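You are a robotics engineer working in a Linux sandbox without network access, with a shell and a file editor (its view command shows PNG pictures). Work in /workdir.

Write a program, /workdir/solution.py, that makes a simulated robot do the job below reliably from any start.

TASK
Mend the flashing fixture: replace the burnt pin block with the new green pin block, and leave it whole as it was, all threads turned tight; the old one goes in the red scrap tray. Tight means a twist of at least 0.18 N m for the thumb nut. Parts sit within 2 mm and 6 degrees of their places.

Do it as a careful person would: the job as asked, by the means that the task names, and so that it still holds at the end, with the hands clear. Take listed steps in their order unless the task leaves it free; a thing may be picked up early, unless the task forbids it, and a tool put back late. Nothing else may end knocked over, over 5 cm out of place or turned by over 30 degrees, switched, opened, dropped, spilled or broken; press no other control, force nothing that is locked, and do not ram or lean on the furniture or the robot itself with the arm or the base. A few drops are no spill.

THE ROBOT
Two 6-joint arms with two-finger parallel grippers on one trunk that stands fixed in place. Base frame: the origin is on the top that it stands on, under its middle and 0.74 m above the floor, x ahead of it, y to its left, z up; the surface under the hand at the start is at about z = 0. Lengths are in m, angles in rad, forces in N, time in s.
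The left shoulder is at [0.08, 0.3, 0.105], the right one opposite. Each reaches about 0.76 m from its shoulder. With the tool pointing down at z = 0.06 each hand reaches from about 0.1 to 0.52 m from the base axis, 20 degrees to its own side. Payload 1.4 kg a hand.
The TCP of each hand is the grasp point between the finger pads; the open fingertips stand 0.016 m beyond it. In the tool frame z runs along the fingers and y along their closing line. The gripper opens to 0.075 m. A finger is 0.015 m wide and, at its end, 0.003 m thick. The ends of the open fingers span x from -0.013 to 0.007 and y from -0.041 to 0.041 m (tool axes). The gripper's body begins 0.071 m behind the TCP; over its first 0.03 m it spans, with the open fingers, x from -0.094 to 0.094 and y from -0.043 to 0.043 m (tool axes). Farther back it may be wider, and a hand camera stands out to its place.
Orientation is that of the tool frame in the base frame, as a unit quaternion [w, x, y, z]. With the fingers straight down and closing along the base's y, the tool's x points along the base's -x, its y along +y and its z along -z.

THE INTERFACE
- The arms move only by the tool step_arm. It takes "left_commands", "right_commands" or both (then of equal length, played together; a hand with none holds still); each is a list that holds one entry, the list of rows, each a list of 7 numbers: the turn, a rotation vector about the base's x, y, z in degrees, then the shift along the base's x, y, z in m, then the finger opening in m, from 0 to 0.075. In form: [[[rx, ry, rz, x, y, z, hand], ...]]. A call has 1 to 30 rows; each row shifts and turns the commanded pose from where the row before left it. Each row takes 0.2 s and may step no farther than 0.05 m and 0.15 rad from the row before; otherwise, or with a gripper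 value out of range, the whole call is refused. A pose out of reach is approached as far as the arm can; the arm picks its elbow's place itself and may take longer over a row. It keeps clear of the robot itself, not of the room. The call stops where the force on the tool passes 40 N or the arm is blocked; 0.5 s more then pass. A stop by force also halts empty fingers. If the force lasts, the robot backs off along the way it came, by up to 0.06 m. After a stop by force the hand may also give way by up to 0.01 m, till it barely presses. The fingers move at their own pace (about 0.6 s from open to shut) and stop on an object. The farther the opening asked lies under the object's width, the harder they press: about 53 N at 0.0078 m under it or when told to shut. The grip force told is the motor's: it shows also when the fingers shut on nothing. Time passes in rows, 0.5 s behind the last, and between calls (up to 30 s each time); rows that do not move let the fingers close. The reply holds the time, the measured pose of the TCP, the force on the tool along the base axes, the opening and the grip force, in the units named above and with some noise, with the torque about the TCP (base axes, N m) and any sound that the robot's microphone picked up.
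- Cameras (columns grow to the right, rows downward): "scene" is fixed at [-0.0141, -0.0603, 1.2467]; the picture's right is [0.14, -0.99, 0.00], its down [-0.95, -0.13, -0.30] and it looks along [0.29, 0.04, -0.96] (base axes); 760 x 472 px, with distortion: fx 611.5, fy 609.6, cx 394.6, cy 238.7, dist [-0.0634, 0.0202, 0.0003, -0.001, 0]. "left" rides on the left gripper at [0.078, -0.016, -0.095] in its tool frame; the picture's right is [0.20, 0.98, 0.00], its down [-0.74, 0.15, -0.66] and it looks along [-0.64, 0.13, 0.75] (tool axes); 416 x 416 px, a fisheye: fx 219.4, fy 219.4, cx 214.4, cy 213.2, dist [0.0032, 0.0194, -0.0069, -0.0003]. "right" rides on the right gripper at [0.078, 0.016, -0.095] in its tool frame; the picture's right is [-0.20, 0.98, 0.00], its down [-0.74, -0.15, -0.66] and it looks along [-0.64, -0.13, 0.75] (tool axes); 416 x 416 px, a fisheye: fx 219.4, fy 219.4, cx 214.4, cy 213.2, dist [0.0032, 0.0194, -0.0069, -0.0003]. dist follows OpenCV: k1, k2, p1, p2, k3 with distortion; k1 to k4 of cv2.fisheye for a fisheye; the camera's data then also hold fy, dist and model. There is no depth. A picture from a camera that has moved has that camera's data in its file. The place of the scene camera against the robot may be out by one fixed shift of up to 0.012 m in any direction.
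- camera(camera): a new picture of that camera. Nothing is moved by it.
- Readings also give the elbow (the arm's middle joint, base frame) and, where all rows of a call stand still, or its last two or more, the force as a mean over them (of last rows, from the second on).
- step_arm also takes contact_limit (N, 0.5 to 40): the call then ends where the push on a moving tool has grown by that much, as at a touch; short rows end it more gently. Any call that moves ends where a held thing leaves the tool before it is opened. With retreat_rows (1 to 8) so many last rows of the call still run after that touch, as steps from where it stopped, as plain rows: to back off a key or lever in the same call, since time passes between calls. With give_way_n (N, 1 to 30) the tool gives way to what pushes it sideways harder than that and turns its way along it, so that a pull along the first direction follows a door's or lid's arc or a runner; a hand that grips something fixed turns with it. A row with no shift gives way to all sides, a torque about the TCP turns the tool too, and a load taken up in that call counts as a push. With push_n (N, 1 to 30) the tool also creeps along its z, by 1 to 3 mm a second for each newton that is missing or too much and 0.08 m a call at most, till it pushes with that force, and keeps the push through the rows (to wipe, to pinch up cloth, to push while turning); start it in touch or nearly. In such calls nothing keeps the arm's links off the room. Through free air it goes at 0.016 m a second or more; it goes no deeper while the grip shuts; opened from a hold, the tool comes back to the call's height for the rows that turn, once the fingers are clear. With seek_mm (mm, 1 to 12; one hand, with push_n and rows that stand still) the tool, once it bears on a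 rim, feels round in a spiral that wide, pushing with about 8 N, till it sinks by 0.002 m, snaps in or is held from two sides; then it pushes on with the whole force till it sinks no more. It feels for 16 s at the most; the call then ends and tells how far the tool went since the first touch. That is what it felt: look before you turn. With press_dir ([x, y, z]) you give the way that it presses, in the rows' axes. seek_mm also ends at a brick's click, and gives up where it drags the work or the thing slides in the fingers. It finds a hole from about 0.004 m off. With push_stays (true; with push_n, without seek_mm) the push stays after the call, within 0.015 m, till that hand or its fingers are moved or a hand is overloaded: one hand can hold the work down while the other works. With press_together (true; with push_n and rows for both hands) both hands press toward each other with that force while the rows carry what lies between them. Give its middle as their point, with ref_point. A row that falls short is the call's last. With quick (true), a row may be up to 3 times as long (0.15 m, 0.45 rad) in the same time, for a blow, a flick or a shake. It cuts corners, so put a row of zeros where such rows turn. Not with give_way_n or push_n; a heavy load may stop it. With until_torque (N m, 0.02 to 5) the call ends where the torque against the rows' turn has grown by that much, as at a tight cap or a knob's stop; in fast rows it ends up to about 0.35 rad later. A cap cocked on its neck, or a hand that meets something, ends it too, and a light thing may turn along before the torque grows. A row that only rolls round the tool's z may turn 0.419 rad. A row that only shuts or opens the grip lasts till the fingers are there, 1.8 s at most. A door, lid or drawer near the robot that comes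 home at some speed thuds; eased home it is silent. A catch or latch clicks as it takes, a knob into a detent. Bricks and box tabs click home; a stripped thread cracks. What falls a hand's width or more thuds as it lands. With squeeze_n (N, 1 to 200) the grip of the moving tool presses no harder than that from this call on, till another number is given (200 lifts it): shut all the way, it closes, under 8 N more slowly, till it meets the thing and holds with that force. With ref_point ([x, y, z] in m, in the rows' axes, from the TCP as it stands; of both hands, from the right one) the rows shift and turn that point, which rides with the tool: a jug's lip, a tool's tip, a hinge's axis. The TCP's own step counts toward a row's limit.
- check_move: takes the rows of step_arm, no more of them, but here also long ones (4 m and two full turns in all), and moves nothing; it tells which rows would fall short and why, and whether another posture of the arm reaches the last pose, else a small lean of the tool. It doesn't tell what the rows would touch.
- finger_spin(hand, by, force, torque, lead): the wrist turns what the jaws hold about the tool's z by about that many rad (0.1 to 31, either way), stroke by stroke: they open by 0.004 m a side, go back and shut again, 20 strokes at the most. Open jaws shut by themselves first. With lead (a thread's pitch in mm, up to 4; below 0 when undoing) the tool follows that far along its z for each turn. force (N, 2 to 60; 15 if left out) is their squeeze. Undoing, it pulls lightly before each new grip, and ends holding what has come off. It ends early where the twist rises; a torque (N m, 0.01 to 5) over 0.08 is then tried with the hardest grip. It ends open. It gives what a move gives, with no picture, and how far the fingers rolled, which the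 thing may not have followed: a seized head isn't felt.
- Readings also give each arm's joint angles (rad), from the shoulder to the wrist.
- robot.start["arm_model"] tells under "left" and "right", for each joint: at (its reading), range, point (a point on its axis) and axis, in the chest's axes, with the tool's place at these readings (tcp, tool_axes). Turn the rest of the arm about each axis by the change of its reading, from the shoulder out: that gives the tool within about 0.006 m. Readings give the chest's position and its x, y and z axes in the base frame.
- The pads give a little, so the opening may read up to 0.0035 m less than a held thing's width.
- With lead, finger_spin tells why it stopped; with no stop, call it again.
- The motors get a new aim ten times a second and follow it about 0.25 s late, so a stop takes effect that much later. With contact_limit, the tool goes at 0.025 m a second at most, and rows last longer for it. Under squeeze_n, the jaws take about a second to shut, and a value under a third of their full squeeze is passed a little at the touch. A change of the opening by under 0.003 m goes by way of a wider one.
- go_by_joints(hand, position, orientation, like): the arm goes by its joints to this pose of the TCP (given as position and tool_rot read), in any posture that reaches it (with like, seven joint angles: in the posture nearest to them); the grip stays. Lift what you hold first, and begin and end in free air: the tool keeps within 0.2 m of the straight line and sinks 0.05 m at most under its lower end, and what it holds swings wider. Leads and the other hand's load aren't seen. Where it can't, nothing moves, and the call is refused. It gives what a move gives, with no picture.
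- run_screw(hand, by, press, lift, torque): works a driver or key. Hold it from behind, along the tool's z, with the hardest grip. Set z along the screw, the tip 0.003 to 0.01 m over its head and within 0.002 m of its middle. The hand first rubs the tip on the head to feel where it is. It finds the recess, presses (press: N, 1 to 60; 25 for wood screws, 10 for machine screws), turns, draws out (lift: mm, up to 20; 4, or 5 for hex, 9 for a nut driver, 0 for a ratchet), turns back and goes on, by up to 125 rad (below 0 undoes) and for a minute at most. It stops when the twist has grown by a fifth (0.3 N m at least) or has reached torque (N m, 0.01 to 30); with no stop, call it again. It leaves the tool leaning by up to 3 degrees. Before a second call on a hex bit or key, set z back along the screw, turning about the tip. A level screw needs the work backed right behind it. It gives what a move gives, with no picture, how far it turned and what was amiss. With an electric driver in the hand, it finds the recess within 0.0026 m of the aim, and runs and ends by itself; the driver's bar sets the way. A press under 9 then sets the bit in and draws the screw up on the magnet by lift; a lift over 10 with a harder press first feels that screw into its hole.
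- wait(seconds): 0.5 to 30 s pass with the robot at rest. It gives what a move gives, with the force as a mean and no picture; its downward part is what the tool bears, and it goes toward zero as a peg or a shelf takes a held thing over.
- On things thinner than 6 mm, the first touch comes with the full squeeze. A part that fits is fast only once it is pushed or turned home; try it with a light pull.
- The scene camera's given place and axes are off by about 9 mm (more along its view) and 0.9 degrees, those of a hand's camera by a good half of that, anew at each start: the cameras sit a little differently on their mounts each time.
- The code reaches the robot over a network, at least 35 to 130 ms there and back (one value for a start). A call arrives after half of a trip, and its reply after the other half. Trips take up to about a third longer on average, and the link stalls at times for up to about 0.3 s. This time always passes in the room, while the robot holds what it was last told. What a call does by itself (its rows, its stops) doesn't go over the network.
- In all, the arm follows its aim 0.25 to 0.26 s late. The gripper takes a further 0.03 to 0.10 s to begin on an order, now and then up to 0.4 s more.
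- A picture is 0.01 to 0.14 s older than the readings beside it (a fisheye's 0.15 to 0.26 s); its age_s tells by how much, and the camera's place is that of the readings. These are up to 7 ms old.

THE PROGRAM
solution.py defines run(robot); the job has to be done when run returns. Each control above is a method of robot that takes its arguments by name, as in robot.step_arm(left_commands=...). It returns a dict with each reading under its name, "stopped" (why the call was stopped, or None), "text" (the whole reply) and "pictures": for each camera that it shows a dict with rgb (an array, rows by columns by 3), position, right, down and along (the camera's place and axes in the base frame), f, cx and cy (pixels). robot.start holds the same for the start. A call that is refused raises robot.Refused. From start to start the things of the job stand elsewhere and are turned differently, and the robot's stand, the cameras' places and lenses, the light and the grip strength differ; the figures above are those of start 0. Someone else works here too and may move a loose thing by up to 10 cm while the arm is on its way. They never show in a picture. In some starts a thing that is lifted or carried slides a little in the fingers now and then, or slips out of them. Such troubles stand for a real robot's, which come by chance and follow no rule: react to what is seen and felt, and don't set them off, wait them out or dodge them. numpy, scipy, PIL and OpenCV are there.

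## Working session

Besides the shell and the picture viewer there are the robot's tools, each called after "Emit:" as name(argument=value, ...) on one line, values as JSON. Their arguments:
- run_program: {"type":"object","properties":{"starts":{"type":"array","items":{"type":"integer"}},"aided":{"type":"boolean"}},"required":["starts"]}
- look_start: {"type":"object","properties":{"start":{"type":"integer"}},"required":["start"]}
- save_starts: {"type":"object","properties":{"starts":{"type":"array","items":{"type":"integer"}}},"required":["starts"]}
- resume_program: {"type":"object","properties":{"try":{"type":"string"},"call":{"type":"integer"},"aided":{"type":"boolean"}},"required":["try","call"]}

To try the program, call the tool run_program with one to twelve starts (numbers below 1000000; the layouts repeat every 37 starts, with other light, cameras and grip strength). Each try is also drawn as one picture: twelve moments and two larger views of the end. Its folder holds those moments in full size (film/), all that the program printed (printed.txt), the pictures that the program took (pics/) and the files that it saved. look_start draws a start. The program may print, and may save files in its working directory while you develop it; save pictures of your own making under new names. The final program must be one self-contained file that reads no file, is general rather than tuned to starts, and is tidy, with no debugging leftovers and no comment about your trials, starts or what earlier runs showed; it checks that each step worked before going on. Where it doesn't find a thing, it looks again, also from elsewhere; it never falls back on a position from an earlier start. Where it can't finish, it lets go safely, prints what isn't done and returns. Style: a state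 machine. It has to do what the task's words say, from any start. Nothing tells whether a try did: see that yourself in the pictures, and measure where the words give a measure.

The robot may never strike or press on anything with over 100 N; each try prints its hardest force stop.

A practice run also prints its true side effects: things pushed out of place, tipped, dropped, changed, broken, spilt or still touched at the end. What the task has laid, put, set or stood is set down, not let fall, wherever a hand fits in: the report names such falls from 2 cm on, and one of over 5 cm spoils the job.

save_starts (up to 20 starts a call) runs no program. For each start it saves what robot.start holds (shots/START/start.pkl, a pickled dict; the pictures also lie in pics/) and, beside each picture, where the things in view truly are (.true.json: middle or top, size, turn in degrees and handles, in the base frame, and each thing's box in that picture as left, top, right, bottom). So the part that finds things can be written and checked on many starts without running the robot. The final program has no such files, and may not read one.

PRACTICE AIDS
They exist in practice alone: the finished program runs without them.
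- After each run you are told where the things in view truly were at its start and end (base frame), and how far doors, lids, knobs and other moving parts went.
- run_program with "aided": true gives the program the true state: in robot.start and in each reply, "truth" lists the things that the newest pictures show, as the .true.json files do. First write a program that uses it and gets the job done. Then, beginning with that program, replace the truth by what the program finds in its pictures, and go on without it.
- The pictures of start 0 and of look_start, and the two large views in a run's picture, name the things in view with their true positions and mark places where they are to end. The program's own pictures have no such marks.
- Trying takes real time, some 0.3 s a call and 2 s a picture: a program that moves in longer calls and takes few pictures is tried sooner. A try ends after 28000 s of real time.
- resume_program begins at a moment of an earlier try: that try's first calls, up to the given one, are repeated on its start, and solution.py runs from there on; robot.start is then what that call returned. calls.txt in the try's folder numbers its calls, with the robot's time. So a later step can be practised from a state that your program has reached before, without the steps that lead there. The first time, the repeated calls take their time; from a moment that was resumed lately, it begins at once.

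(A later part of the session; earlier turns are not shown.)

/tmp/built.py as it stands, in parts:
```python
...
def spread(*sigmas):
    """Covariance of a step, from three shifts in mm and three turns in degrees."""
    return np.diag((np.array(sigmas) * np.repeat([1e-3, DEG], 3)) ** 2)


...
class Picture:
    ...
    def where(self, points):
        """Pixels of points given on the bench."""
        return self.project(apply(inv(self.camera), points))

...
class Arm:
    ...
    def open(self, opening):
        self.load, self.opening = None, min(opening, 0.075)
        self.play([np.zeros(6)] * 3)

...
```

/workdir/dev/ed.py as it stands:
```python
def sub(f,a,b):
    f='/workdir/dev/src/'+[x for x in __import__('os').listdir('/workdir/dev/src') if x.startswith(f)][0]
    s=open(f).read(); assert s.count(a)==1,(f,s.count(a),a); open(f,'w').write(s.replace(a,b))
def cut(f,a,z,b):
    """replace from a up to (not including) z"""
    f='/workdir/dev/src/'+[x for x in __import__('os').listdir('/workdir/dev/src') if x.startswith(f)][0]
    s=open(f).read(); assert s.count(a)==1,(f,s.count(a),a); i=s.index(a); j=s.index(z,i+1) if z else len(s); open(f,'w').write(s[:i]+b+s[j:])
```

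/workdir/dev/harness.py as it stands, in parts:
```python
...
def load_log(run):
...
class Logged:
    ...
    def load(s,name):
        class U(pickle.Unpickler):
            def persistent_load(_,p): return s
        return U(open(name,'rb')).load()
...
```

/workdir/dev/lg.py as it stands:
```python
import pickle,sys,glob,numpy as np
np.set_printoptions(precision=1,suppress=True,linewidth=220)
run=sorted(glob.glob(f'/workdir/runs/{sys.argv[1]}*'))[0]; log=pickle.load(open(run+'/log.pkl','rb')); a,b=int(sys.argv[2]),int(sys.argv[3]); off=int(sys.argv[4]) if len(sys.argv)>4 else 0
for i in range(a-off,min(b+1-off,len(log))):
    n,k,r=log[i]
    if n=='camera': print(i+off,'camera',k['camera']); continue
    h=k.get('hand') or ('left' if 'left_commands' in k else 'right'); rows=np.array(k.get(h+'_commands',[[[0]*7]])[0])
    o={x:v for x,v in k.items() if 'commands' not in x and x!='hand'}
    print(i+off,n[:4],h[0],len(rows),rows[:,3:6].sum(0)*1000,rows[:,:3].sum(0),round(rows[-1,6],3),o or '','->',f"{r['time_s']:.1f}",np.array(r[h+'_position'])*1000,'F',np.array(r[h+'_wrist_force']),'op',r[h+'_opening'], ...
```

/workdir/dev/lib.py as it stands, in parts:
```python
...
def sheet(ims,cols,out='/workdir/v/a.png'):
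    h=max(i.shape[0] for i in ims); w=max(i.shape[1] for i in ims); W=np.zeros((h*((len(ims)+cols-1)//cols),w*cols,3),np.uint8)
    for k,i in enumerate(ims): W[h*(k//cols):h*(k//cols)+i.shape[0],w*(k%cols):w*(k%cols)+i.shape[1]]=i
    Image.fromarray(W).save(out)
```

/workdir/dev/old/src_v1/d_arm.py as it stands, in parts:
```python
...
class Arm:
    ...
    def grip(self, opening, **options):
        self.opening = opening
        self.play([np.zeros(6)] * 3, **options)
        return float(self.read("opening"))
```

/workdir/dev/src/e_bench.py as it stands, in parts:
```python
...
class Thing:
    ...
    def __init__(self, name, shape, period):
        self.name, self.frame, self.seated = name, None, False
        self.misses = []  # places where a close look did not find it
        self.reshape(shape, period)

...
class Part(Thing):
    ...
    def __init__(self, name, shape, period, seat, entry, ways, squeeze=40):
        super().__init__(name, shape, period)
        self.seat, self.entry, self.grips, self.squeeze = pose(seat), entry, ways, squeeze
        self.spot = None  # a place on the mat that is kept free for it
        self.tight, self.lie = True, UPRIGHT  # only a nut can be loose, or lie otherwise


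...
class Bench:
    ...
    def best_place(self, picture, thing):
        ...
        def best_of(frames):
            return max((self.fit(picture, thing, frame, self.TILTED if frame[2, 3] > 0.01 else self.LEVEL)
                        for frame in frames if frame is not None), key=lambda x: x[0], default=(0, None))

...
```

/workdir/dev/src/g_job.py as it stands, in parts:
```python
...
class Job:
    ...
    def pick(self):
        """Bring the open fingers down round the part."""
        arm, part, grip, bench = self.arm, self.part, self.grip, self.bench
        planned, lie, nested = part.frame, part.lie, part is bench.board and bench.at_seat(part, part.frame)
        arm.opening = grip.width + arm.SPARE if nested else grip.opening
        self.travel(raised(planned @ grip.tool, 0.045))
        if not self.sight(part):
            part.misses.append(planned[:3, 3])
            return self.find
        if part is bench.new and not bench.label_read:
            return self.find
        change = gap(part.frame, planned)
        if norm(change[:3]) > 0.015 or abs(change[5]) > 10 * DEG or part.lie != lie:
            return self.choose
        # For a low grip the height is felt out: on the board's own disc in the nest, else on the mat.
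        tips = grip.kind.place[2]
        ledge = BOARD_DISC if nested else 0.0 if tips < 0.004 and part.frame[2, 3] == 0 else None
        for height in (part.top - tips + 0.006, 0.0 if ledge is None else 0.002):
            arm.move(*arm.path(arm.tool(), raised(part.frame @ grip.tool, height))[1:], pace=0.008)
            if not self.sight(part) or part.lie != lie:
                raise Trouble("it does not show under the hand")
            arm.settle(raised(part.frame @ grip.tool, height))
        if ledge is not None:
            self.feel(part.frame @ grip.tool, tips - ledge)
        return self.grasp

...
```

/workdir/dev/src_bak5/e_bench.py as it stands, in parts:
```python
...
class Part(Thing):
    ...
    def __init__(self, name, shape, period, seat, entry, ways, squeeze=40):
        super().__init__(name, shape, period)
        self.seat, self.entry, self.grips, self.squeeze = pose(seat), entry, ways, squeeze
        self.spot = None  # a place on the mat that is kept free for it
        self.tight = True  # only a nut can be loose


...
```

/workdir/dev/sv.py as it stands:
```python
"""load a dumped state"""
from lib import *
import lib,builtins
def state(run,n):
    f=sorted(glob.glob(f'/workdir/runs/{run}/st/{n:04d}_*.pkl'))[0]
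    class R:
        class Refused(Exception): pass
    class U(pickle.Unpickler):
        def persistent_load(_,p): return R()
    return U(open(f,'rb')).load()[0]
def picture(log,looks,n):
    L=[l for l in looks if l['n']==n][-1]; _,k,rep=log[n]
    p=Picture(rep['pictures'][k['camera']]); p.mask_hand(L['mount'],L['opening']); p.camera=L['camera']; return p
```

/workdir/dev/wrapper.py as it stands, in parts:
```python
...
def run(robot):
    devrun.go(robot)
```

View /workdir/v/a.png

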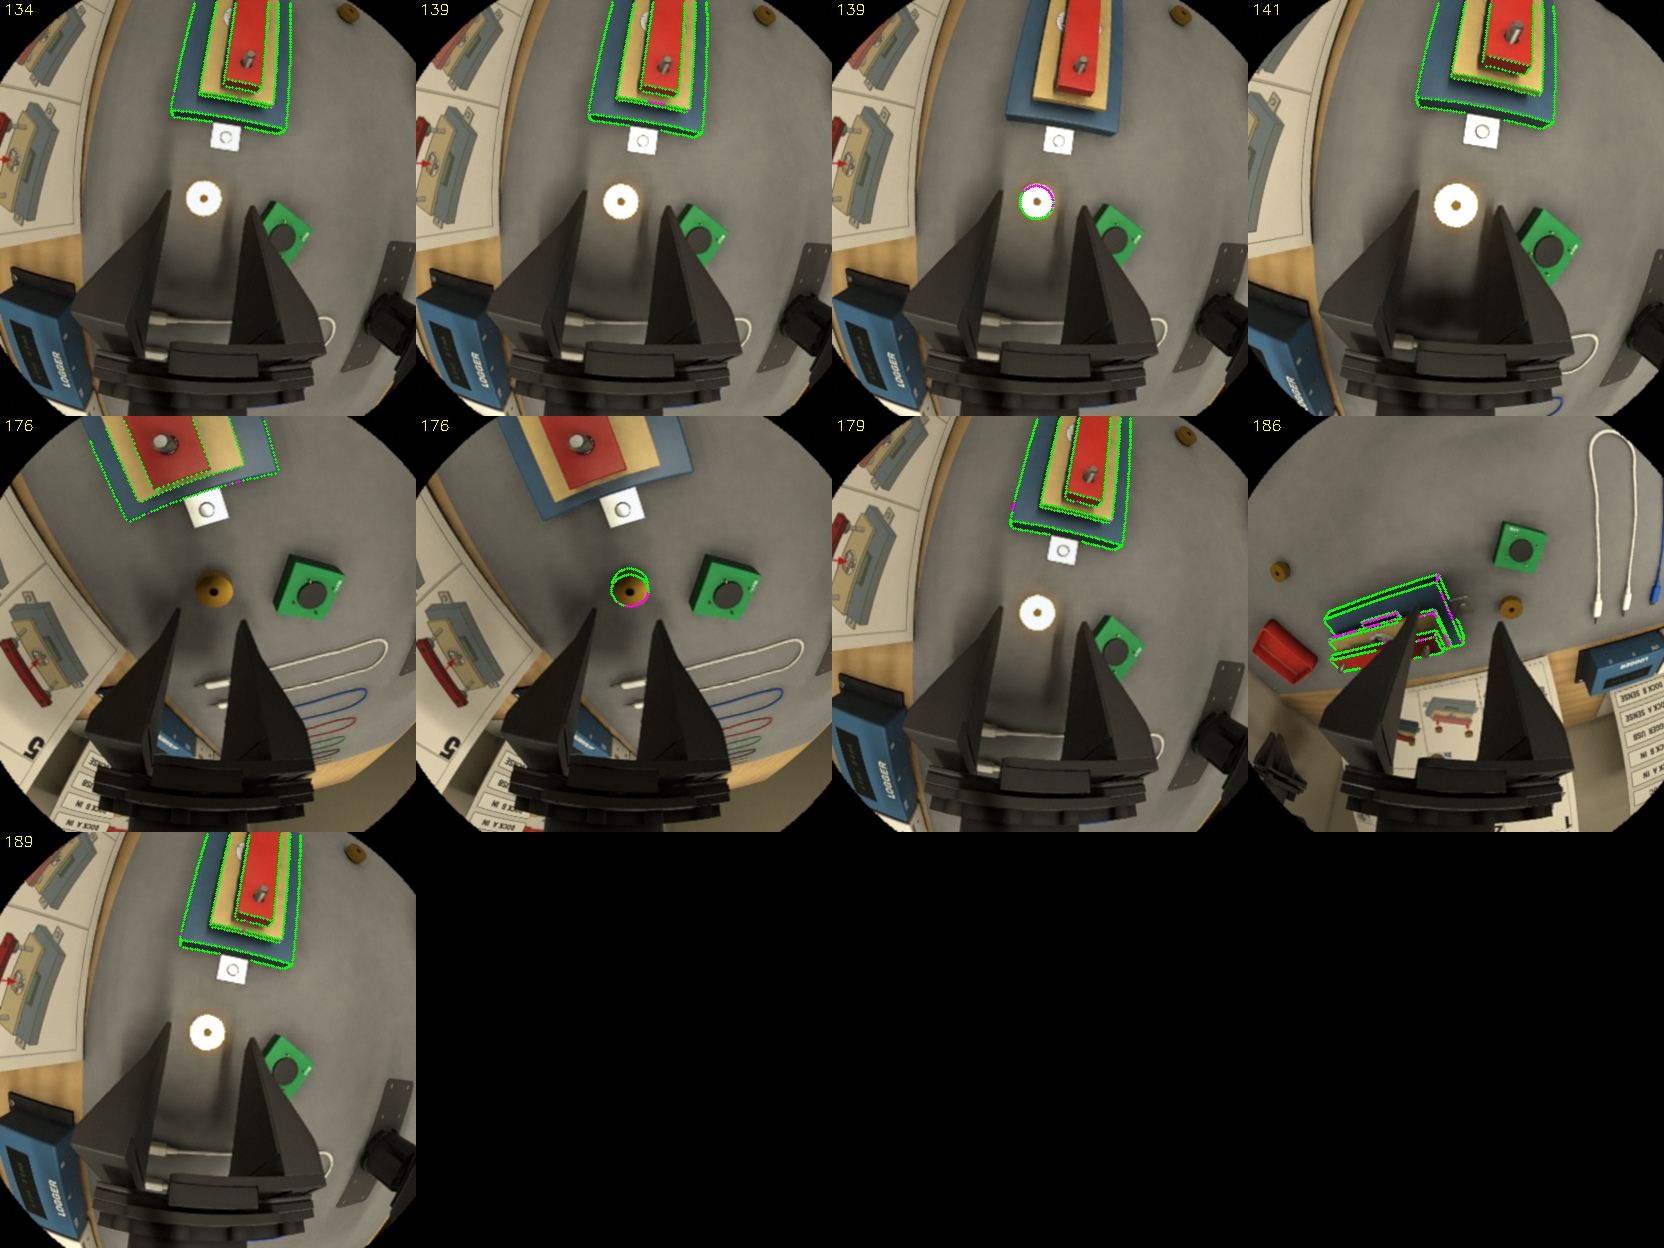

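```bash
cd /workdir/dev; cat > t21.py <<'EOF'
from sv import *
from harness import load_log
ims=[]
for run,st,ns in(('025_start3',132,(134,139,141,143)),('025_start0',167,(169,171,173)),('025_start4',165,(167,174))):
    log=load_log('../runs/'+run); looks=pickle.load(open(f'../runs/{run}/looks.pkl','rb')); job=state(run,st); b=job.bench; n=b.nuts[0]
    for k in ns:
        try: p=picture(log,looks,k)
        except Exception: continue
        o=[]
        for lie in(0,2):
            n.lay(lie)
            for pr in(b.LEVEL,spread(6,6,8,1,1,15)):
                q,f=b.fit(p,n,n.frame,pr); o.append(f'{q:.2f} {f[:3,3]*1000}')
        c=p.where(f[:3,3]+UP*.01); x,y=np.round(c).astype(int)
        print(run[-2:],k,*o,p.rgb[y,x+12:x+27,1])
        ims.append(cv2.resize(p.rgb[y-32:y+32,x-32:x+32],None,fx=3,fy=3,interpolation=cv2.INTER_NEAREST))
sheet(ims,5)
EOF
python3 t21.py
```

```text
t3 134 1.00 [311.05 187.3    0.79] 1.00 [311.11 187.08   4.08] 0.58 [311.41 187.41   0.21] 1.00 [311.07 187.08   7.76] [249 249 250 252 251 243 210 143 114 115 114 111 106 101 100]
t3 139 1.00 [311.01 187.27   0.7 ] 1.00 [311.13 187.07   4.42] 0.57 [310.27 188.35   0.18] 1.00 [311.12 187.1    7.95] [254 255 254 255 241 188 144 128 122 117 110 104 102 101 102]
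t3 141 0.98 [310.89 187.38   1.1 ] 1.00 [311.15 187.13   4.24] 0.47 [309.97 186.94   0.16] 1.00 [311.13 187.13   8.06] [254 255 255 254 255 255 255 255 255 212 147 127 127 124 122]
t0 169 1.00 [213.88  93.23   0.65] 1.00 [214.17  93.33   3.69] 0.66 [213.39  94.04   0.25] 1.00 [214.13  93.35   7.06] [255 255 255 255 255 212 167 146 142 141 141 141 141 142 142]
t0 171 0.98 [213.86  93.45   0.91] 1.00 [214.17  93.52   3.  ] 0.55 [213.35  92.63   0.25] 1.00 [214.13  93.5    6.75] [255 255 255 255 255 255 255 255 252 171 144 145 147 146 146]
t4 167 0.81 [229.41  53.45   0.48] 1.00 [229.79  52.62   6.02] 0.57 [228.55  53.43   0.16] 1.00 [229.74  52.69   9.52] [255 255 255 255 243 155  90  83  85  86  85  89  91  94  94]
t4 174 0.91 [229.59  53.33   0.51] 1.00 [229.88  52.63   6.34] 0.53 [229.14  52.58   0.13] 1.00 [229.87  52.66   9.98] [255 254 255 255 255 202 117  80  83  87  87  87  87  80  68]
```

View /workdir/v/a.png

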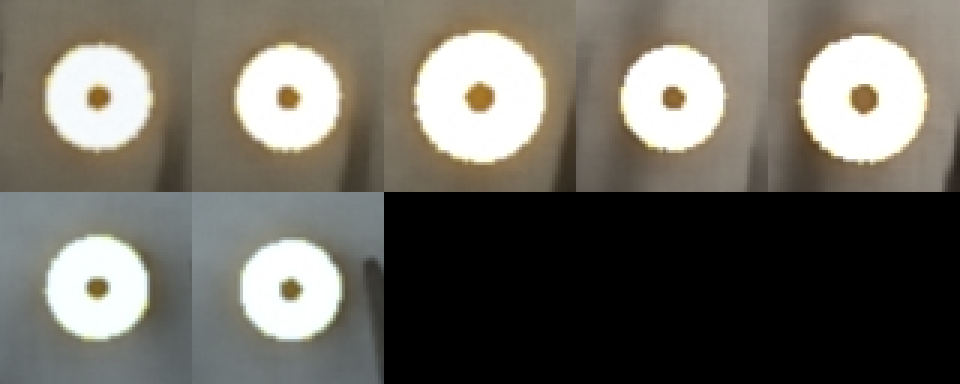

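```bash
cd /workdir/dev; sed -i 's/spread(6,6,8,1,1,15)/b.TILTED/' t21.py; python3 t21.py | cut -c1-130; python3 - <<'EOF'
from ed import *
sub('e','''            return max((self.fit(picture, thing, frame, self.TILTED if frame[2, 3] > 0.01 else self.LEVEL)
''','''            return max((self.fit(picture, thing, frame, self.TILTED if frame[2, 3] > 0.01 or thing.lie else self.LEVEL)
''')
sub('e','''        self.tight, self.lie = True, UPRIGHT  # only a nut can be loose, or lie otherwise
''','''        self.tight = True  # only a nut can be loose
''')
sub('e','''        self.name, self.frame, self.seated = name, None, False
''','''        self.name, self.frame, self.seated, self.lie = name, None, False, UPRIGHT
''')
sub('g','''            part.misses.append(planned[:3, 3])
''','''            part.misses.append(planned[:3, 3])
            self.planner.failures[part, arm, grip.kind] += 0.4
''')
EOF
grep -n "pretend" -B1 ../runs/025_start*/trace.txt | grep check | cut -c1-70; sed -n 1,12p ../runs/025_start0/calls.txt | cut -c1-100; ls ../runs/025_start0/st | grep choose | head -5
```

```text
t3 134 1.00 [311.05 187.3    0.79] 1.00 [310.99 187.25   2.56] 0.58 [311.41 187.41   0.21] 0.96 [310.88 187.5    3.38] [249 249 25
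t3 139 1.00 [311.01 187.27   0.7 ] 1.00 [311.12 187.08   2.37] 0.57 [310.27 188.35   0.18] 0.98 [311.05 187.38   3.08] [255 254 25
t3 141 0.98 [310.89 187.38   1.1 ] 1.00 [311.12 187.15   3.17] 0.47 [309.97 186.94   0.16] 0.94 [310.99 187.38   4.59] [254 255 25
t0 169 1.00 [213.88  93.23   0.65] 1.00 [214.07  93.4    2.02] 0.66 [213.39  94.04   0.25] 0.85 [213.81  93.55   2.56] [255 255 25
t0 171 0.98 [213.86  93.45   0.91] 1.00 [214.04  93.55   2.16] 0.55 [213.35  92.63   0.25] 0.96 [213.79  93.48   3.7 ] [255 255 25
t4 167 0.81 [229.41  53.45   0.48] 0.98 [229.74  52.84   2.5 ] 0.57 [228.55  53.43   0.16] 0.70 [228.96  53.55   1.78] [255 255 25
t4 174 0.91 [229.59  53.33   0.51] 1.00 [229.79  52.62   2.98] 0.53 [229.14  52.58   0.13] 0.66 [229.07  53.08   1.8 ] [255 255 25
../runs/025_start0/trace.txt-9-[165] check l left thumb nut lie0 379s 
../runs/025_start3/trace.txt-9-[130] check l left thumb nut lie0 314s 
../runs/025_start4/trace.txt-9-[163] check r left thumb nut lie0 370s 
../runs/025_start9/trace.txt-9-[153] check l left thumb nut lie0 362s 
1 0.1 s camera
2 4.4 s step_arm
3 4.4 s camera
4 4.5 s camera
5 7.5 s step_arm
6 7.5 s camera
7 11.7 s step_arm
8 11.8 s camera
9 16.4 s step_arm
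10 19.8 s step_arm
11 20.0 s camera
12 20.1 s camera
0019_choose.pkl
0096_choose.pkl
0166_choose.pkl
0174_choose.pkl
0186_choose.pkl
```

Emit:
run_program(starts=[0,3,4], aided=true)

```text
start 0: the program ran to its end; ended at 765 s after 363 calls; force stops 0; side effects: none; picture: runs/026_start0/film.png
truly, at the start (base frame, m): green pin block middle [0.375, 0.138, 0.009], turned 143.0 degrees; nest plate middle [0.35, -0.01, 0.037], turned -90.0 degrees; reference board middle [0.35, -0.01, 0.041], turned -90.0 degrees; red bridge middle [0.35, -0.01, 0.05], turned -90.0 degrees; thumb nut middle [0.35, 0.046, 0.066], turned -90.0 degrees; thumb nut middle [0.35, -0.066, 0.066], turned -90.0 degrees; red scrap tray top [0.369, -0.185, 0.004], turned -98.0 degrees; white plug middle [0.401, 0.291, 0.005], turned -90.0 degrees; blue plug middle [0.398, 0.345, 0.005], turned -90.0 degrees; white plug middle [0.401, 0.245, 0.005], turned -90.0 degrees; blue plug middle [0.397, 0.391, 0.005], turned -90.0 degrees; red scrap tray middle [0.369, -0.185, 0.014], turned -98.0 degrees; white lead middle [0.279, 0.268, 0.002]; blue lead middle [0.279, 0.368, 0.002]; red plug middle [0.398, 0.445, 0.005], turned -90.0 degrees; red plug middle [0.397, 0.491, 0.005], turned -90.0 degrees
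truly, at the end (base frame, m): green pin block middle [0.375, 0.138, 0.009], turned 143.0 degrees; nest plate middle [0.35, -0.01, 0.037], turned -90.0 degrees; reference board middle [0.35, -0.01, 0.041], turned -90.0 degrees; red bridge middle [0.35, -0.01, 0.05], turned -90.0 degrees; thumb nut middle [0.35, 0.046, 0.072], turned -135.0 degrees; thumb nut middle [0.35, -0.066, 0.072], turned 168.0 degrees; burnt pin block middle [0.35, -0.01, 0.027], turned -90.0 degrees; red scrap tray top [0.369, -0.185, 0.004], turned -98.0 degrees; white plug middle [0.401, 0.291, 0.005], turned -90.0 degrees; blue plug middle [0.398, 0.345, 0.005], turned -90.0 degrees; white plug middle [0.401, 0.245, 0.005], turned -90.0 degrees; blue plug middle [0.397, 0.391, 0.005], turned -90.0 degrees; red scrap tray middle [0.369, -0.185, 0.014], turned -98.0 degrees; docked watch head middle [0.519, 0.42, 0.051], turned -20.0 degrees; white lead middle [0.279, 0.268, 0.002]; red plug middle [0.398, 0.445, 0.005], turned -90.0 degrees
--- pretend overturned
the left thumb nut does not show clearly in the fingers
--- pretend overturned, then forget
the right thumb nut does not show clearly in the fingers

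start 3: the program ran to its end; ended at 769 s after 422 calls; force stops 0; side effects: none; picture: runs/026_start3/film.png
truly, at the start (base frame, m): green pin block middle [0.246, 0.205, 0.009], turned -117.0 degrees; nest plate middle [0.3, 0.04, 0.037], turned -90.0 degrees; reference board middle [0.3, 0.04, 0.041], turned -90.0 degrees; red bridge middle [0.3, 0.04, 0.05], turned -90.0 degrees; thumb nut middle [0.3, 0.096, 0.066], turned -90.0 degrees; thumb nut middle [0.3, -0.016, 0.066], turned -90.0 degrees; burnt pin block middle [0.3, 0.04, 0.027], turned -90.0 degrees; red scrap tray top [0.29, -0.193, 0.004], turned -74.0 degrees; white plug middle [0.351, 0.295, 0.005], turned -90.0 degrees; white plug middle [0.351, 0.341, 0.005], turned -90.0 degrees; blue plug middle [0.348, 0.395, 0.005], turned -90.0 degrees; red scrap tray middle [0.29, -0.193, 0.014], turned -74.0 degrees; blue plug middle [0.347, 0.441, 0.005], turned -90.0 degrees; docked watch head middle [0.469, 0.47, 0.051], turned -20.0 degrees; white lead middle [0.229, 0.318, 0.002]; red plug middle [0.348, 0.495, 0.005], turned -90.0 degrees
truly, at the end (base frame, m): green pin block middle [0.246, 0.205, 0.009], turned -117.0 degrees; nest plate middle [0.3, 0.04, 0.037], turned -90.0 degrees; reference board middle [0.3, 0.04, 0.041], turned -90.0 degrees; red bridge middle [0.3, 0.04, 0.05], turned -90.0 degrees; thumb nut middle [0.3, 0.096, 0.072], turned -76.0 degrees; thumb nut middle [0.173, -0.093, 0.007], turned -69.0 degrees; burnt pin block middle [0.3, 0.04, 0.027], turned -90.0 degrees; red scrap tray top [0.29, -0.193, 0.004], turned -74.0 degrees; white plug middle [0.362, 0.291, 0.005], turned -86.0 degrees; white plug middle [0.35, 0.342, 0.005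], turned -92.0 degrees; red scrap tray middle [0.29, -0.193, 0.014], turned -74.0 degrees; blue plug middle [0.348, 0.395, 0.005], turned -90.0 degrees; blue plug middle [0.347, 0.441, 0.005], turned -90.0 degrees; docked watch head middle [0.469, 0.47, 0.051], turned -20.0 degrees; white lead middle [0.234, 0.313, 0.002]; red plug middle [0.348, 0.495, 0.005], turned -90.0 degrees
--- pretend overturned
the left thumb nut does not show clearly in the fingers
park, left thumb nut: it met something on the way down
the left thumb nut does not show clearly in the fingers
--- pretend overturned, then forget
pick, right thumb nut: it does not show under the hand
pick, right thumb nut: it does not show under the hand

start 4: the program ran to its end; ended at 759 s after 386 calls; force stops 0; side effects: none; picture: runs/026_start4/film.png
truly, at the start (base frame, m): green pin block middle [0.38, 0.086, 0.009], turned 32.0 degrees; nest plate middle [0.35, -0.06, 0.037], turned -90.0 degrees; reference board middle [0.35, -0.06, 0.041], turned -90.0 degrees; red bridge middle [0.35, -0.06, 0.05], turned -90.0 degrees; thumb nut middle [0.35, -0.004, 0.066], turned -90.0 degrees; thumb nut middle [0.35, -0.116, 0.066], turned -90.0 degrees; burnt pin block middle [0.35, -0.06, 0.027], turned -90.0 degrees; red scrap tray top [0.372, -0.277, 0.004], turned -99.0 degrees; blue plug middle [0.398, 0.295, 0.005], turned -90.0 degrees; red scrap tray middle [0.372, -0.277, 0.014], turned -99.0 degrees; blue plug middle [0.397, 0.341, 0.005], turned -90.0 degrees; white plug middle [0.401, 0.241, 0.005], turned -90.0 degrees; red plug middle [0.398, 0.395, 0.005], turned -90.0 degrees; white plug middle [0.401, 0.195, 0.005], turned -90.0 degrees; docked watch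 head middle [0.519, 0.37, 0.051], turned -20.0 degrees; blue lead middle [0.279, 0.318, 0.002]
truly, at the end (base frame, m): green pin block middle [0.38, 0.086, 0.009], turned 32.0 degrees; nest plate middle [0.35, -0.06, 0.037], turned -90.0 degrees; reference board middle [0.35, -0.06, 0.041], turned -90.0 degrees; red bridge middle [0.35, -0.06, 0.05], turned -90.0 degrees; thumb nut middle [0.35, -0.004, 0.072], turned -136.0 degrees; thumb nut middle [0.35, -0.116, 0.072], turned 167.0 degrees; burnt pin block middle [0.35, -0.06, 0.027], turned -90.0 degrees; red scrap tray top [0.372, -0.277, 0.004], turned -99.0 degrees; blue plug middle [0.398, 0.295, 0.005], turned -90.0 degrees; blue plug middle [0.397, 0.341, 0.005], turned -90.0 degrees; docked watch head middle [0.519, 0.37, 0.051], turned -20.0 degrees; blue lead middle [0.279, 0.318, 0.002]; red scrap tray middle [0.372, -0.277, 0.014], turned -99.0 degrees; white lead middle [0.279, 0.218, 0.002]; fixture leaflet middle [0.584, -0.051, 0.133], turned -81.0 degrees; wiring chart middle [0.687, 0.468, 0.144], turned -90.0 degrees
--- pretend overturned
the left thumb nut does not show clearly in the fingers
pick, left thumb nut: the right arm did not get through: out of reach
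--- pretend overturned, then forget
the right thumb nut does not show clearly in the fingers
the right thumb nut does not show clearly in the fingers
```

```bash
cd /workdir; for s in 0 3 4; do echo == $s; sed -n '/pretend overturned$/,$p' runs/026_start$s/trace.txt | sed 's/thumb nut//; s/array//; s/\.0//g; s/  */ /g' | cut -c1-135 | grep -v "recover\|^ nut" | head -44; done
```

```text
== 0
--- pretend overturned
 [192] lower True z-expected 0.5 xy [3.57 0.6 ]
[176] pick l left lie2 424s (([214.37, 90.57, 0. ]), 0) [219, 96, 7] y-79 t0 [277, 99, 7] y-61 t0
[193] grasp l left lie1 428s None [219, 96, 15] y-78 t0 [277, 99, 7] y-61 t0
the left does not show clearly in the fingers
 [202] lower True z-expected -4.1 xy [1.42 0.66]
[196] park l left lie1 449s (([271.19, 162.57, 0. ]), 31) [282, 162, 13] y121 t90 [277, 99, 7] y-61 t0
[205] check l left lie1 449s (([275.93, 157.24, 0. ]), 31) [282, 162, 13] y121 t90 [277, 99, 7] y-61 t0
[207] pick l left lie1 496s (([2766, 156.47, 0. ]), -149) [282, 162, 13] y121 t90 [277, 99, 7] y-61 t0
[220] grasp l left lie0 500s None [283, 162, 23] y121 t90 [277, 99, 7] y-61 t0
 [228] lower True z-expected -3.3 xy [2.81 0.5 ]
[223] park l left lie0 520s (([216.84, 92.85, 0. ]), 0) [223, 97, 7] y-105 t0 [277, 99, 7] y-61 t0
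[231] check l left lie0 520s (([217.32, 93.17, 0. ]), 0) [223, 97, 7] y-105 t0 [277, 99, 7] y-61 t0
[233] pick l left lie0 538s (([218.72, 90.31, 0. ]), 0) [223, 97, 7] y-105 t0 [277, 99, 7] y-61 t0
[242] grasp l left lie0 542s None [224, 95, 17] y-106 t0 [277, 99, 7] y-61 t0
 [254] lower True z-expected -2 xy [-0.37 01]
[245] seat l left lie0 559s (([3463, 40.23, 65. ]), 0) [350, 46, 72] y-135 t0 [277, 99, 7] y-61 t0
 [259] seat off [-09 06] 0 q0.98 True
[257] verify l left lie0 561s (([3463, 40.23, 65. ]), 0) [350, 46, 72] y-135 t0 [277, 99, 7] y-61 t0
--- pretend overturned, then forget
 [273] lower True z-expected 0.1 xy [-0.42 -3.98]
[260] pick l right lie2 585s (([272.68, 92.98, 0. ]), 1) [350, 46, 72] y-135 t0 [277, 99, 7] y-61 t0
[274] grasp l right lie1 589s None [350, 46, 72] y-135 t0 [277, 98, 15] y-61 t0
the right does not show clearly in the fingers
 [283] lower True z-expected -3.2 xy [-1.32 -1.54]
[277] park l right lie1 610s (([268.64, 90.63, 0. ]), -119) [350, 46, 72] y-135 t0 [272, 96, 13] y151 t90
[300] check r right lie0 641s (([2715, 100.8 , 0. ]), -119) [350, 46, 72] y-135 t0 [272, 96, 13] y151 t90
[302] pick r right lie1 650s (([268.16, 93.27, 0. ]), -120) [350, 46, 72] y-135 t0 [272, 96, 13] y151 t90
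[307] pick l right lie1 670s (([268.84, 92.28, 0. ]), 61) [350, 46, 72] y-135 t0 [272, 96, 13] y151 t90
[311] pick l right lie1 687s (([268.56, 91.47, 0. ]), 61) [350, 46, 72] y-135 t0 [272, 96, 13] y151 t90
[319] grasp l right lie0 692s None [350, 46, 72] y-135 t0 [274, 95, 22] y151 t90
 [327] lower True z-expected -3.7 xy [ 1.83 -1.76]
[322] park l right lie0 710s (([271.82, 90.22, 0. ]), 0) [350, 46, 72] y-135 t0 [276, 96, 7] y20 t0
[330] check l right lie0 710s (([270.77, 91.83, 0. ]), 0) [350, 46, 72] y-135 t0 [276, 96, 7] y20 t0
[333] pick r right lie0 737s (([271.34, 90.67, 0. ]), 0) [350, 46, 72] y-135 t0 [276, 96, 7] y20 t0
[344] grasp r right lie0 741s None [350, 46, 72] y-135 t0 [277, 100, 18] y19 t0
 [358] lower True z-expected -3.1 xy [ 01 -0.49]
[347] seat r right lie0 764s (([345.96, -71.77, 65. ]), 0) [350, 46, 72] y-135 t0 [350, -66, 72] y168 t0
 [363] seat off [-0.16 -0.27] -0 q0.95 True
[361] verify r right lie0 765s (([345.96, -71.77, 65. ]), 0) [350, 46, 72] y-135 t0 [350, -66, 72] y168 t0
== 3
--- pretend overturned
 [137] lower True z-expected 0.3 xy [ 0.26 -0.4 ]
[120] pick l left lie2 320s (([341.91, 227.87, 0. ]), -1) [342, 222, 7] y-26 t180 [177, -66, 7] y-127 t0
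[138] grasp l left lie1 324s None [340, 222, 12] y-26 t179 [177, -66, 7] y-127 t0
the left does not show clearly in the fingers
 [148] lower True z-expected 10.8 xy [-7.58 -26]
park, left : it met something on the way down
[141] park l left lie1 345s None [317, 223, 25] y-32 t94 [177, -66, 7] y-127 t0
the left does not show clearly in the fingers
 [154] lower True z-expected -1.3 xy [-5.78 0.16]
[149] park l left lie1 367s (([291.29, 2603, 0. ]), 31) [285, 259, 13] y-60 t90 [177, -66, 7] y-127 t0
[157] check l left lie1 367s (([289.52, 266.11, 0. ]), 31) [285, 259, 13] y-60 t90 [177, -66, 7] y-127 t0
[159] pick l left lie1 384s (([286.19, 264.87, 0. ]), 30) [285, 259, 13] y-60 t90 [177, -66, 7] y-127 t0
[169] grasp l left lie0 388s None [288, 260, 19] y-61 t89 [177, -66, 7] y-127 t0
 [177] lower True z-expected -4.5 xy [ 0.3 -1.85]
[172] park l left lie0 408s (([312.29, 187.94, 0. ]), -1) [311, 184, 7] y-78 t0 [177, -66, 7] y-127 t0
[180] check l left lie0 408s (([309.91, 189.26, 0. ]), -1) [311, 184, 7] y-78 t0 [177, -66, 7] y-127 t0
[182] pick l left lie0 425s (([310.67, 189.19, 0. ]), -1) [311, 184, 7] y-78 t0 [177, -66, 7] y-127 t0
[191] grasp l left lie0 429s None [311, 184, 16] y-77 t0 [177, -66, 7] y-127 t0
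 [208] lower True z-expected -1.3 xy [-0.8 -0.15]
[194] seat l left lie0 455s (([299.46, 100.95, 65. ]), 0) [300, 96, 72] y-76 t0 [177, -66, 7] y-127 t0
 [213] seat off [-0.53 0.55] -0 q0.97 True
[211] verify l left lie0 456s (([299.46, 100.95, 65. ]), 0) [300, 96, 72] y-76 t0 [177, -66, 7] y-127 t0
--- pretend overturned, then forget
 [226] lower True z-expected -0.9 xy [-09 -1.23]
[215] pick r right lie2 484s (([176.36, -62.16, 0. ]), -61) [300, 96, 72] y-76 t0 [177, -66, 7] y-127 t0
[229] grasp r right lie2 488s None [300, 96, 72] y-76 t0 [178, -66, 15] y-128 t0
 [237] lower True z-expected -1.8 xy [-0. -0.68]
[232] park r right lie2 503s (([171.95, -90.65, 0. ]), -1) [300, 96, 72] y-76 t0 [173, -96, 7] y-67 t0
[240] check r right lie2 503s (([171.69, -91.36, 0. ]), -1) [300, 96, 72] y-76 t0 [173, -96, 7] y-67 t0
[242] pick r right lie2 506s (([171.69, -91.36, 0. ]), -1) [300, 96, 72] y-76 t0 [173, -96, 7] y-67 t0
[244] find r right lie2 511s (([172.34, -91.27, 0. ]), -1) [300, 96, 72] y-76 t0 [173, -96, 7] y-67 t0
 [260] lower True z-expected -1.3 xy [-0.53 03]
[247] pick r right lie2 540s (([171.61, -90.96, 0. ]), -1) [300, 96, 72] y-76 t0 [173, -96, 7] y-67 t0
[265] grasp r right lie2 544s None [300, 96, 72] y-76 t0 [173, -95, 16] y-67 t0
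 [273] lower True z-expected -1.5 xy [-0.38 -0.21]
[268] park r right lie2 556s (([171.61, -90.23, 0. ]), 0) [300, 96, 72] y-76 t0 [172, -95, 7] y-67 t0
[276] check r right lie2 556s (([171.69, -909, 0. ]), 0) [300, 96, 72] y-76 t0 [172, -95, 7] y-67 t0
pick, right : it does not show under the hand
[278] pick r right lie2 563s (([170.86, -92.89, 0. ]), 0) [300, 96, 72] y-76 t0 [172, -95, 7] y-67 t0
[284] check r right lie2 567s (([170.86, -92.89, 0. ]), 0) [300, 96, 72] y-76 t0 [172, -95, 7] y-67 t0
[285] find r right lie2 572s (([171.62, -89.48, 0. ]), 0) [300, 96, 72] y-76 t0 [172, -95, 7] y-67 t0
 [298] lower True z-expected -0.8 xy [-0.41 0.56]
[288] pick r right lie2 591s (([1717, -90.33, 0. ]), 0) [300, 96, 72] y-76 t0 [172, -95, 7] y-67 t0
== 4
--- pretend overturned
 [172] lower True z-expected 1.4 xy [ 0.75 -0.61]
[156] pick r left lie2 378s (([231.88, 52.56, 0. ]), 0) [237, 54, 7] y78 t0 [277, -174, 7] y-63 t0
[173] grasp r left lie1 382s None [240, 53, 12] y77 t2 [277, -174, 7] y-63 t0
the left does not show clearly in the fingers
 [181] lower True z-expected -2.9 xy [3.33 1.2 ]
[176] park r left lie1 398s (([231. , 50.32, 0. ]), 60) [236, 51, 13] y-30 t90 [277, -174, 7] y-63 t0
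[184] check r left lie1 398s (([229.52, 48.73, 0. ]), 60) [236, 51, 13] y-30 t90 [277, -174, 7] y-63 t0
[187] pick l left lie1 410s (([229.44, 46.71, 0. ]), -120) [236, 51, 13] y-30 t90 [277, -174, 7] y-63 t0
[190] pick l left lie1 443s (([229.6 , 47.49, 0. ]), -119) [236, 51, 13] y-30 t90 [277, -174, 7] y-63 t0
[205] grasp l left lie0 447s None [235, 51, 19] y-29 t89 [277, -174, 7] y-63 t0
 [213] lower True z-expected -4.3 xy [-0.11 -0.26]
[208] park l left lie0 466s (([228.24, 49.63, 0. ]), 0) [234, 49, 7] y77 t0 [277, -174, 7] y-63 t0
[216] check l left lie0 466s (([226.22, 48.11, 0. ]), 0) [234, 49, 7] y77 t0 [277, -174, 7] y-63 t0
pick, left : the right arm did not get through: out of reach
[219] pick r left lie0 474s (([226.22, 48.11, 0. ]), 0) [234, 49, 7] y77 t0 [277, -174, 7] y-63 t0
[221] check r left lie0 475s (([226.22, 48.11, 0. ]), 0) [234, 49, 7] y77 t0 [277, -174, 7] y-63 t0
[222] find r left lie0 479s (([228.33, 47.23, 0. ]), 0) [234, 49, 7] y77 t0 [277, -174, 7] y-63 t0
[225] pick r left lie0 508s (([228.23, 46.76, 0. ]), 0) [234, 49, 7] y77 t0 [277, -174, 7] y-63 t0
[238] grasp r left lie0 512s None [234, 50, 13] y77 t0 [277, -174, 7] y-63 t0
 [255] lower True z-expected -1.9 xy [-1.12 0.99]
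[241] seat r left lie0 541s (([344.54, -5.69, 65. ]), 0) [350, -4, 72] y-134 t0 [277, -174, 7] y-63 t0
 [260] seat off [0.19 0.33] -0 q0.92 True
[258] verify r left lie0 543s (([344.54, -5.69, 65. ]), 0) [350, -4, 72] y-136 t0 [277, -174, 7] y-63 t0
--- pretend overturned, then forget
 [272] lower True z-expected -1.1 xy [-0.74 -0.16]
[261] pick r right lie2 569s (([ 271.95, -175.32, 0. ]), 0) [350, -4, 72] y-136 t0 [277, -174, 7] y-63 t0
[276] grasp r right lie2 573s None [350, -4, 72] y-136 t0 [278, -173, 17] y-63 t0
 [284] lower True z-expected -1.3 xy [-2.26 0.5 ]
[279] park r right lie2 585s (([ 267.47, -173.46, 0. ]), 30) [350, -4, 72] y-136 t0 [274, -172, 7] y-34 t0
[287] check r right lie2 585s (([ 268.14, -173.31, 0. ]), 30) [350, -4, 72] y-136 t0 [274, -172, 7] y-34 t0
 [303] lower True z-expected 1.1 xy [ 0.73 -1.42]
[289] pick r right lie2 608s (([ 269.23, -173.84, 0. ]), 30) [350, -4, 72] y-136 t0 [274, -172, 7] y-34 t0
the right does not show clearly in the fingers
[304] grasp r right lie1 611s None [350, -4, 72] y-136 t0 [273, -174, 14] y-36 t1
the right does not show clearly in the fingers
 [312] lower True z-expected -0.6 xy [-0.45 -1.25]
[307] park r right lie1 629s (([ 241.6 , -175.37, 0. ]), 90) [350, -4, 72] y-136 t0 [255, -176, 13] y179 t90
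[330] check r right lie1 665s (([ 250.34, -179.13, 0. ]), -90) [350, -4, 72] y-136 t0 [255, -176, 13] y179 t90
[332] pick r right lie1 690s (([ 249.72, -179.69, 0. ]), -91) [350, -4, 72] y-136 t0 [255, -176, 13] y179 t90
[344] grasp r right lie0 694s None [350, -4, 72] y-136 t0 [256, -176, 24] y179 t90
 [352] lower True z-expected -4.3 xy [0.35 0.61]
[347] park r right lie0 711s (([ 270.25, -173.19, 0. ]), 1) [350, -4, 72] y-136 t0 [276, -170, 7] y-11 t0
[355] check r right lie0 711s (([ 2702, -172.94, 0. ]), 1) [350, -4, 72] y-136 t0 [276, -170, 7] y-11 t0
```

```bash
cd /workdir/dev; python3 lg.py 026_start4 217 222 | cut -c1-250; python3 - <<'EOF'
import pickle
log=pickle.load(open('../runs/026_start4/log.pkl','rb'))
for n in (218,219,220):
    t=log[n][2]['text']; print(n,log[n][0],[l[:300] for l in t.split('\n') if 'reach' in l or 'joint ang' in l])
EOF
sed -n '/pretend overturned, then/,$p' ../runs/026_start3/trace.txt | sed 's/thumb nut//; s/array//;s/  */ /g' | cut -c1-75 | grep -v "recover\|^ nut\|lower" | tail -22
```

```text
217 camera left
218 check_move ['right hand would fall short: row 4, 5 (row 4: the arm would meet the other arm; short by 0.04 m and 0.052 rad; no clear posture reaches the last pose from here; it does with the tool turned by [-0.227, 0.122, 0.017] rad about the base axes)']
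219 step_arm ['left_joint angles: [-0.01, 0.504, 0.0, 1.164, 1.487, 1.541, 0.07]', 'right_joint angles: [-0.012, 0.534, 0.0, 1.141, 1.515, 1.51, -0.033]']
220 step_arm ['left_joint angles: [-0.01, 0.506, 0.0, 1.162, 1.489, 1.539, 0.07]', 'right_joint angles: [0.0, 0.546, 0.0, 1.131, 1.527, 1.501, -0.028]', 'right hand out of reach, approached as far as the arm can: row 2 (row 2: joint 4 at its end (1 is at the shoulder); short by 0.01 m and 0.017 rad)']
[304] park r right lie2 607s (([170.84, -90.57, 0. ]), 0) [300.0, 96.0, 72.
[312] check r right lie2 607s (([171.16, -90.56, 0. ]), 0) [300.0, 96.0, 72
[314] pick r right lie2 612s (([171.16, -90.56, 0. ]), 0) [300.0, 96.0, 72.
[316] find r right lie2 617s (([171.12, -89.85, 0. ]), 0) [300.0, 96.0, 72.
[319] pick r right lie2 642s (([169.75, -90.41, 0. ]), 0) [300.0, 96.0, 72.
[335] grasp r right lie2 646s None [300.0, 96.0, 72.0] y-76.0 t0 [171.0, -9
[338] park r right lie2 659s (([171.32, -89.65, 0. ]), -1) [300.0, 96.0, 72
[346] check r right lie2 659s (([171.62, -89.57, 0. ]), -1) [300.0, 96.0, 7
pick, right : it does not show under the hand
[348] pick r right lie2 666s (([171.57, -91.58, 0. ]), -1) [300.0, 96.0, 72
[354] check r right lie2 669s (([171.57, -91.58, 0. ]), -1) [300.0, 96.0, 7
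[355] find r right lie2 674s (([172.7 , -88.38, 0. ]), -1) [300.0, 96.0, 72
[358] pick r right lie2 695s (([170.5 , -89.71, 0. ]), -1) [300.0, 96.0, 72
[372] grasp r right lie2 699s None [300.0, 96.0, 72.0] y-76.0 t0 [172.0, -9
[375] park r right lie2 711s (([170.51, -90.49, 0. ]), -1) [300.0, 96.0, 72
[383] check r right lie2 711s (([170.08, -90.79, 0. ]), -1) [300.0, 96.0, 7
[385] pick r right lie2 716s (([170.08, -90.79, 0. ]), -1) [300.0, 96.0, 72
[387] find r right lie2 721s (([170.99, -89.71, 0. ]), -1) [300.0, 96.0, 72
[390] pick r right lie2 752s (([169.11, -90.63, 0. ]), -1) [300.0, 96.0, 72
[409] grasp r right lie2 756s None [300.0, 96.0, 72.0] y-76.0 t0 [172.0, -9
[412] park r right lie2 768s (([171.16, -90.02, 0. ]), -1) [300.0, 96.0, 72
[420] check r right lie2 768s (([171.65, -89.44, 0. ]), -1) [300.0, 96.0, 7Traceback (most recent call last):
  File "/workdir/dev/lg.py", line 9, in <module>
    print(i+off,n[:4],h[0],len(rows),rows[:,3:6].sum(0)*1000,rows[:,:3].sum(0),round(rows[-1,6],3),o or '','->',f"{r['time_s']:.1f}",np.array(r[h+'_position'])*1000,'F',np.array(r[h+'_wrist_force']),'op',r[h+'_opening'],r['stopped'] or '',r.get('fingers rolled',''),r.get('sound',''))
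                                                                                                                   ~^^^^^^^^^^
KeyError: 'time_s'
```

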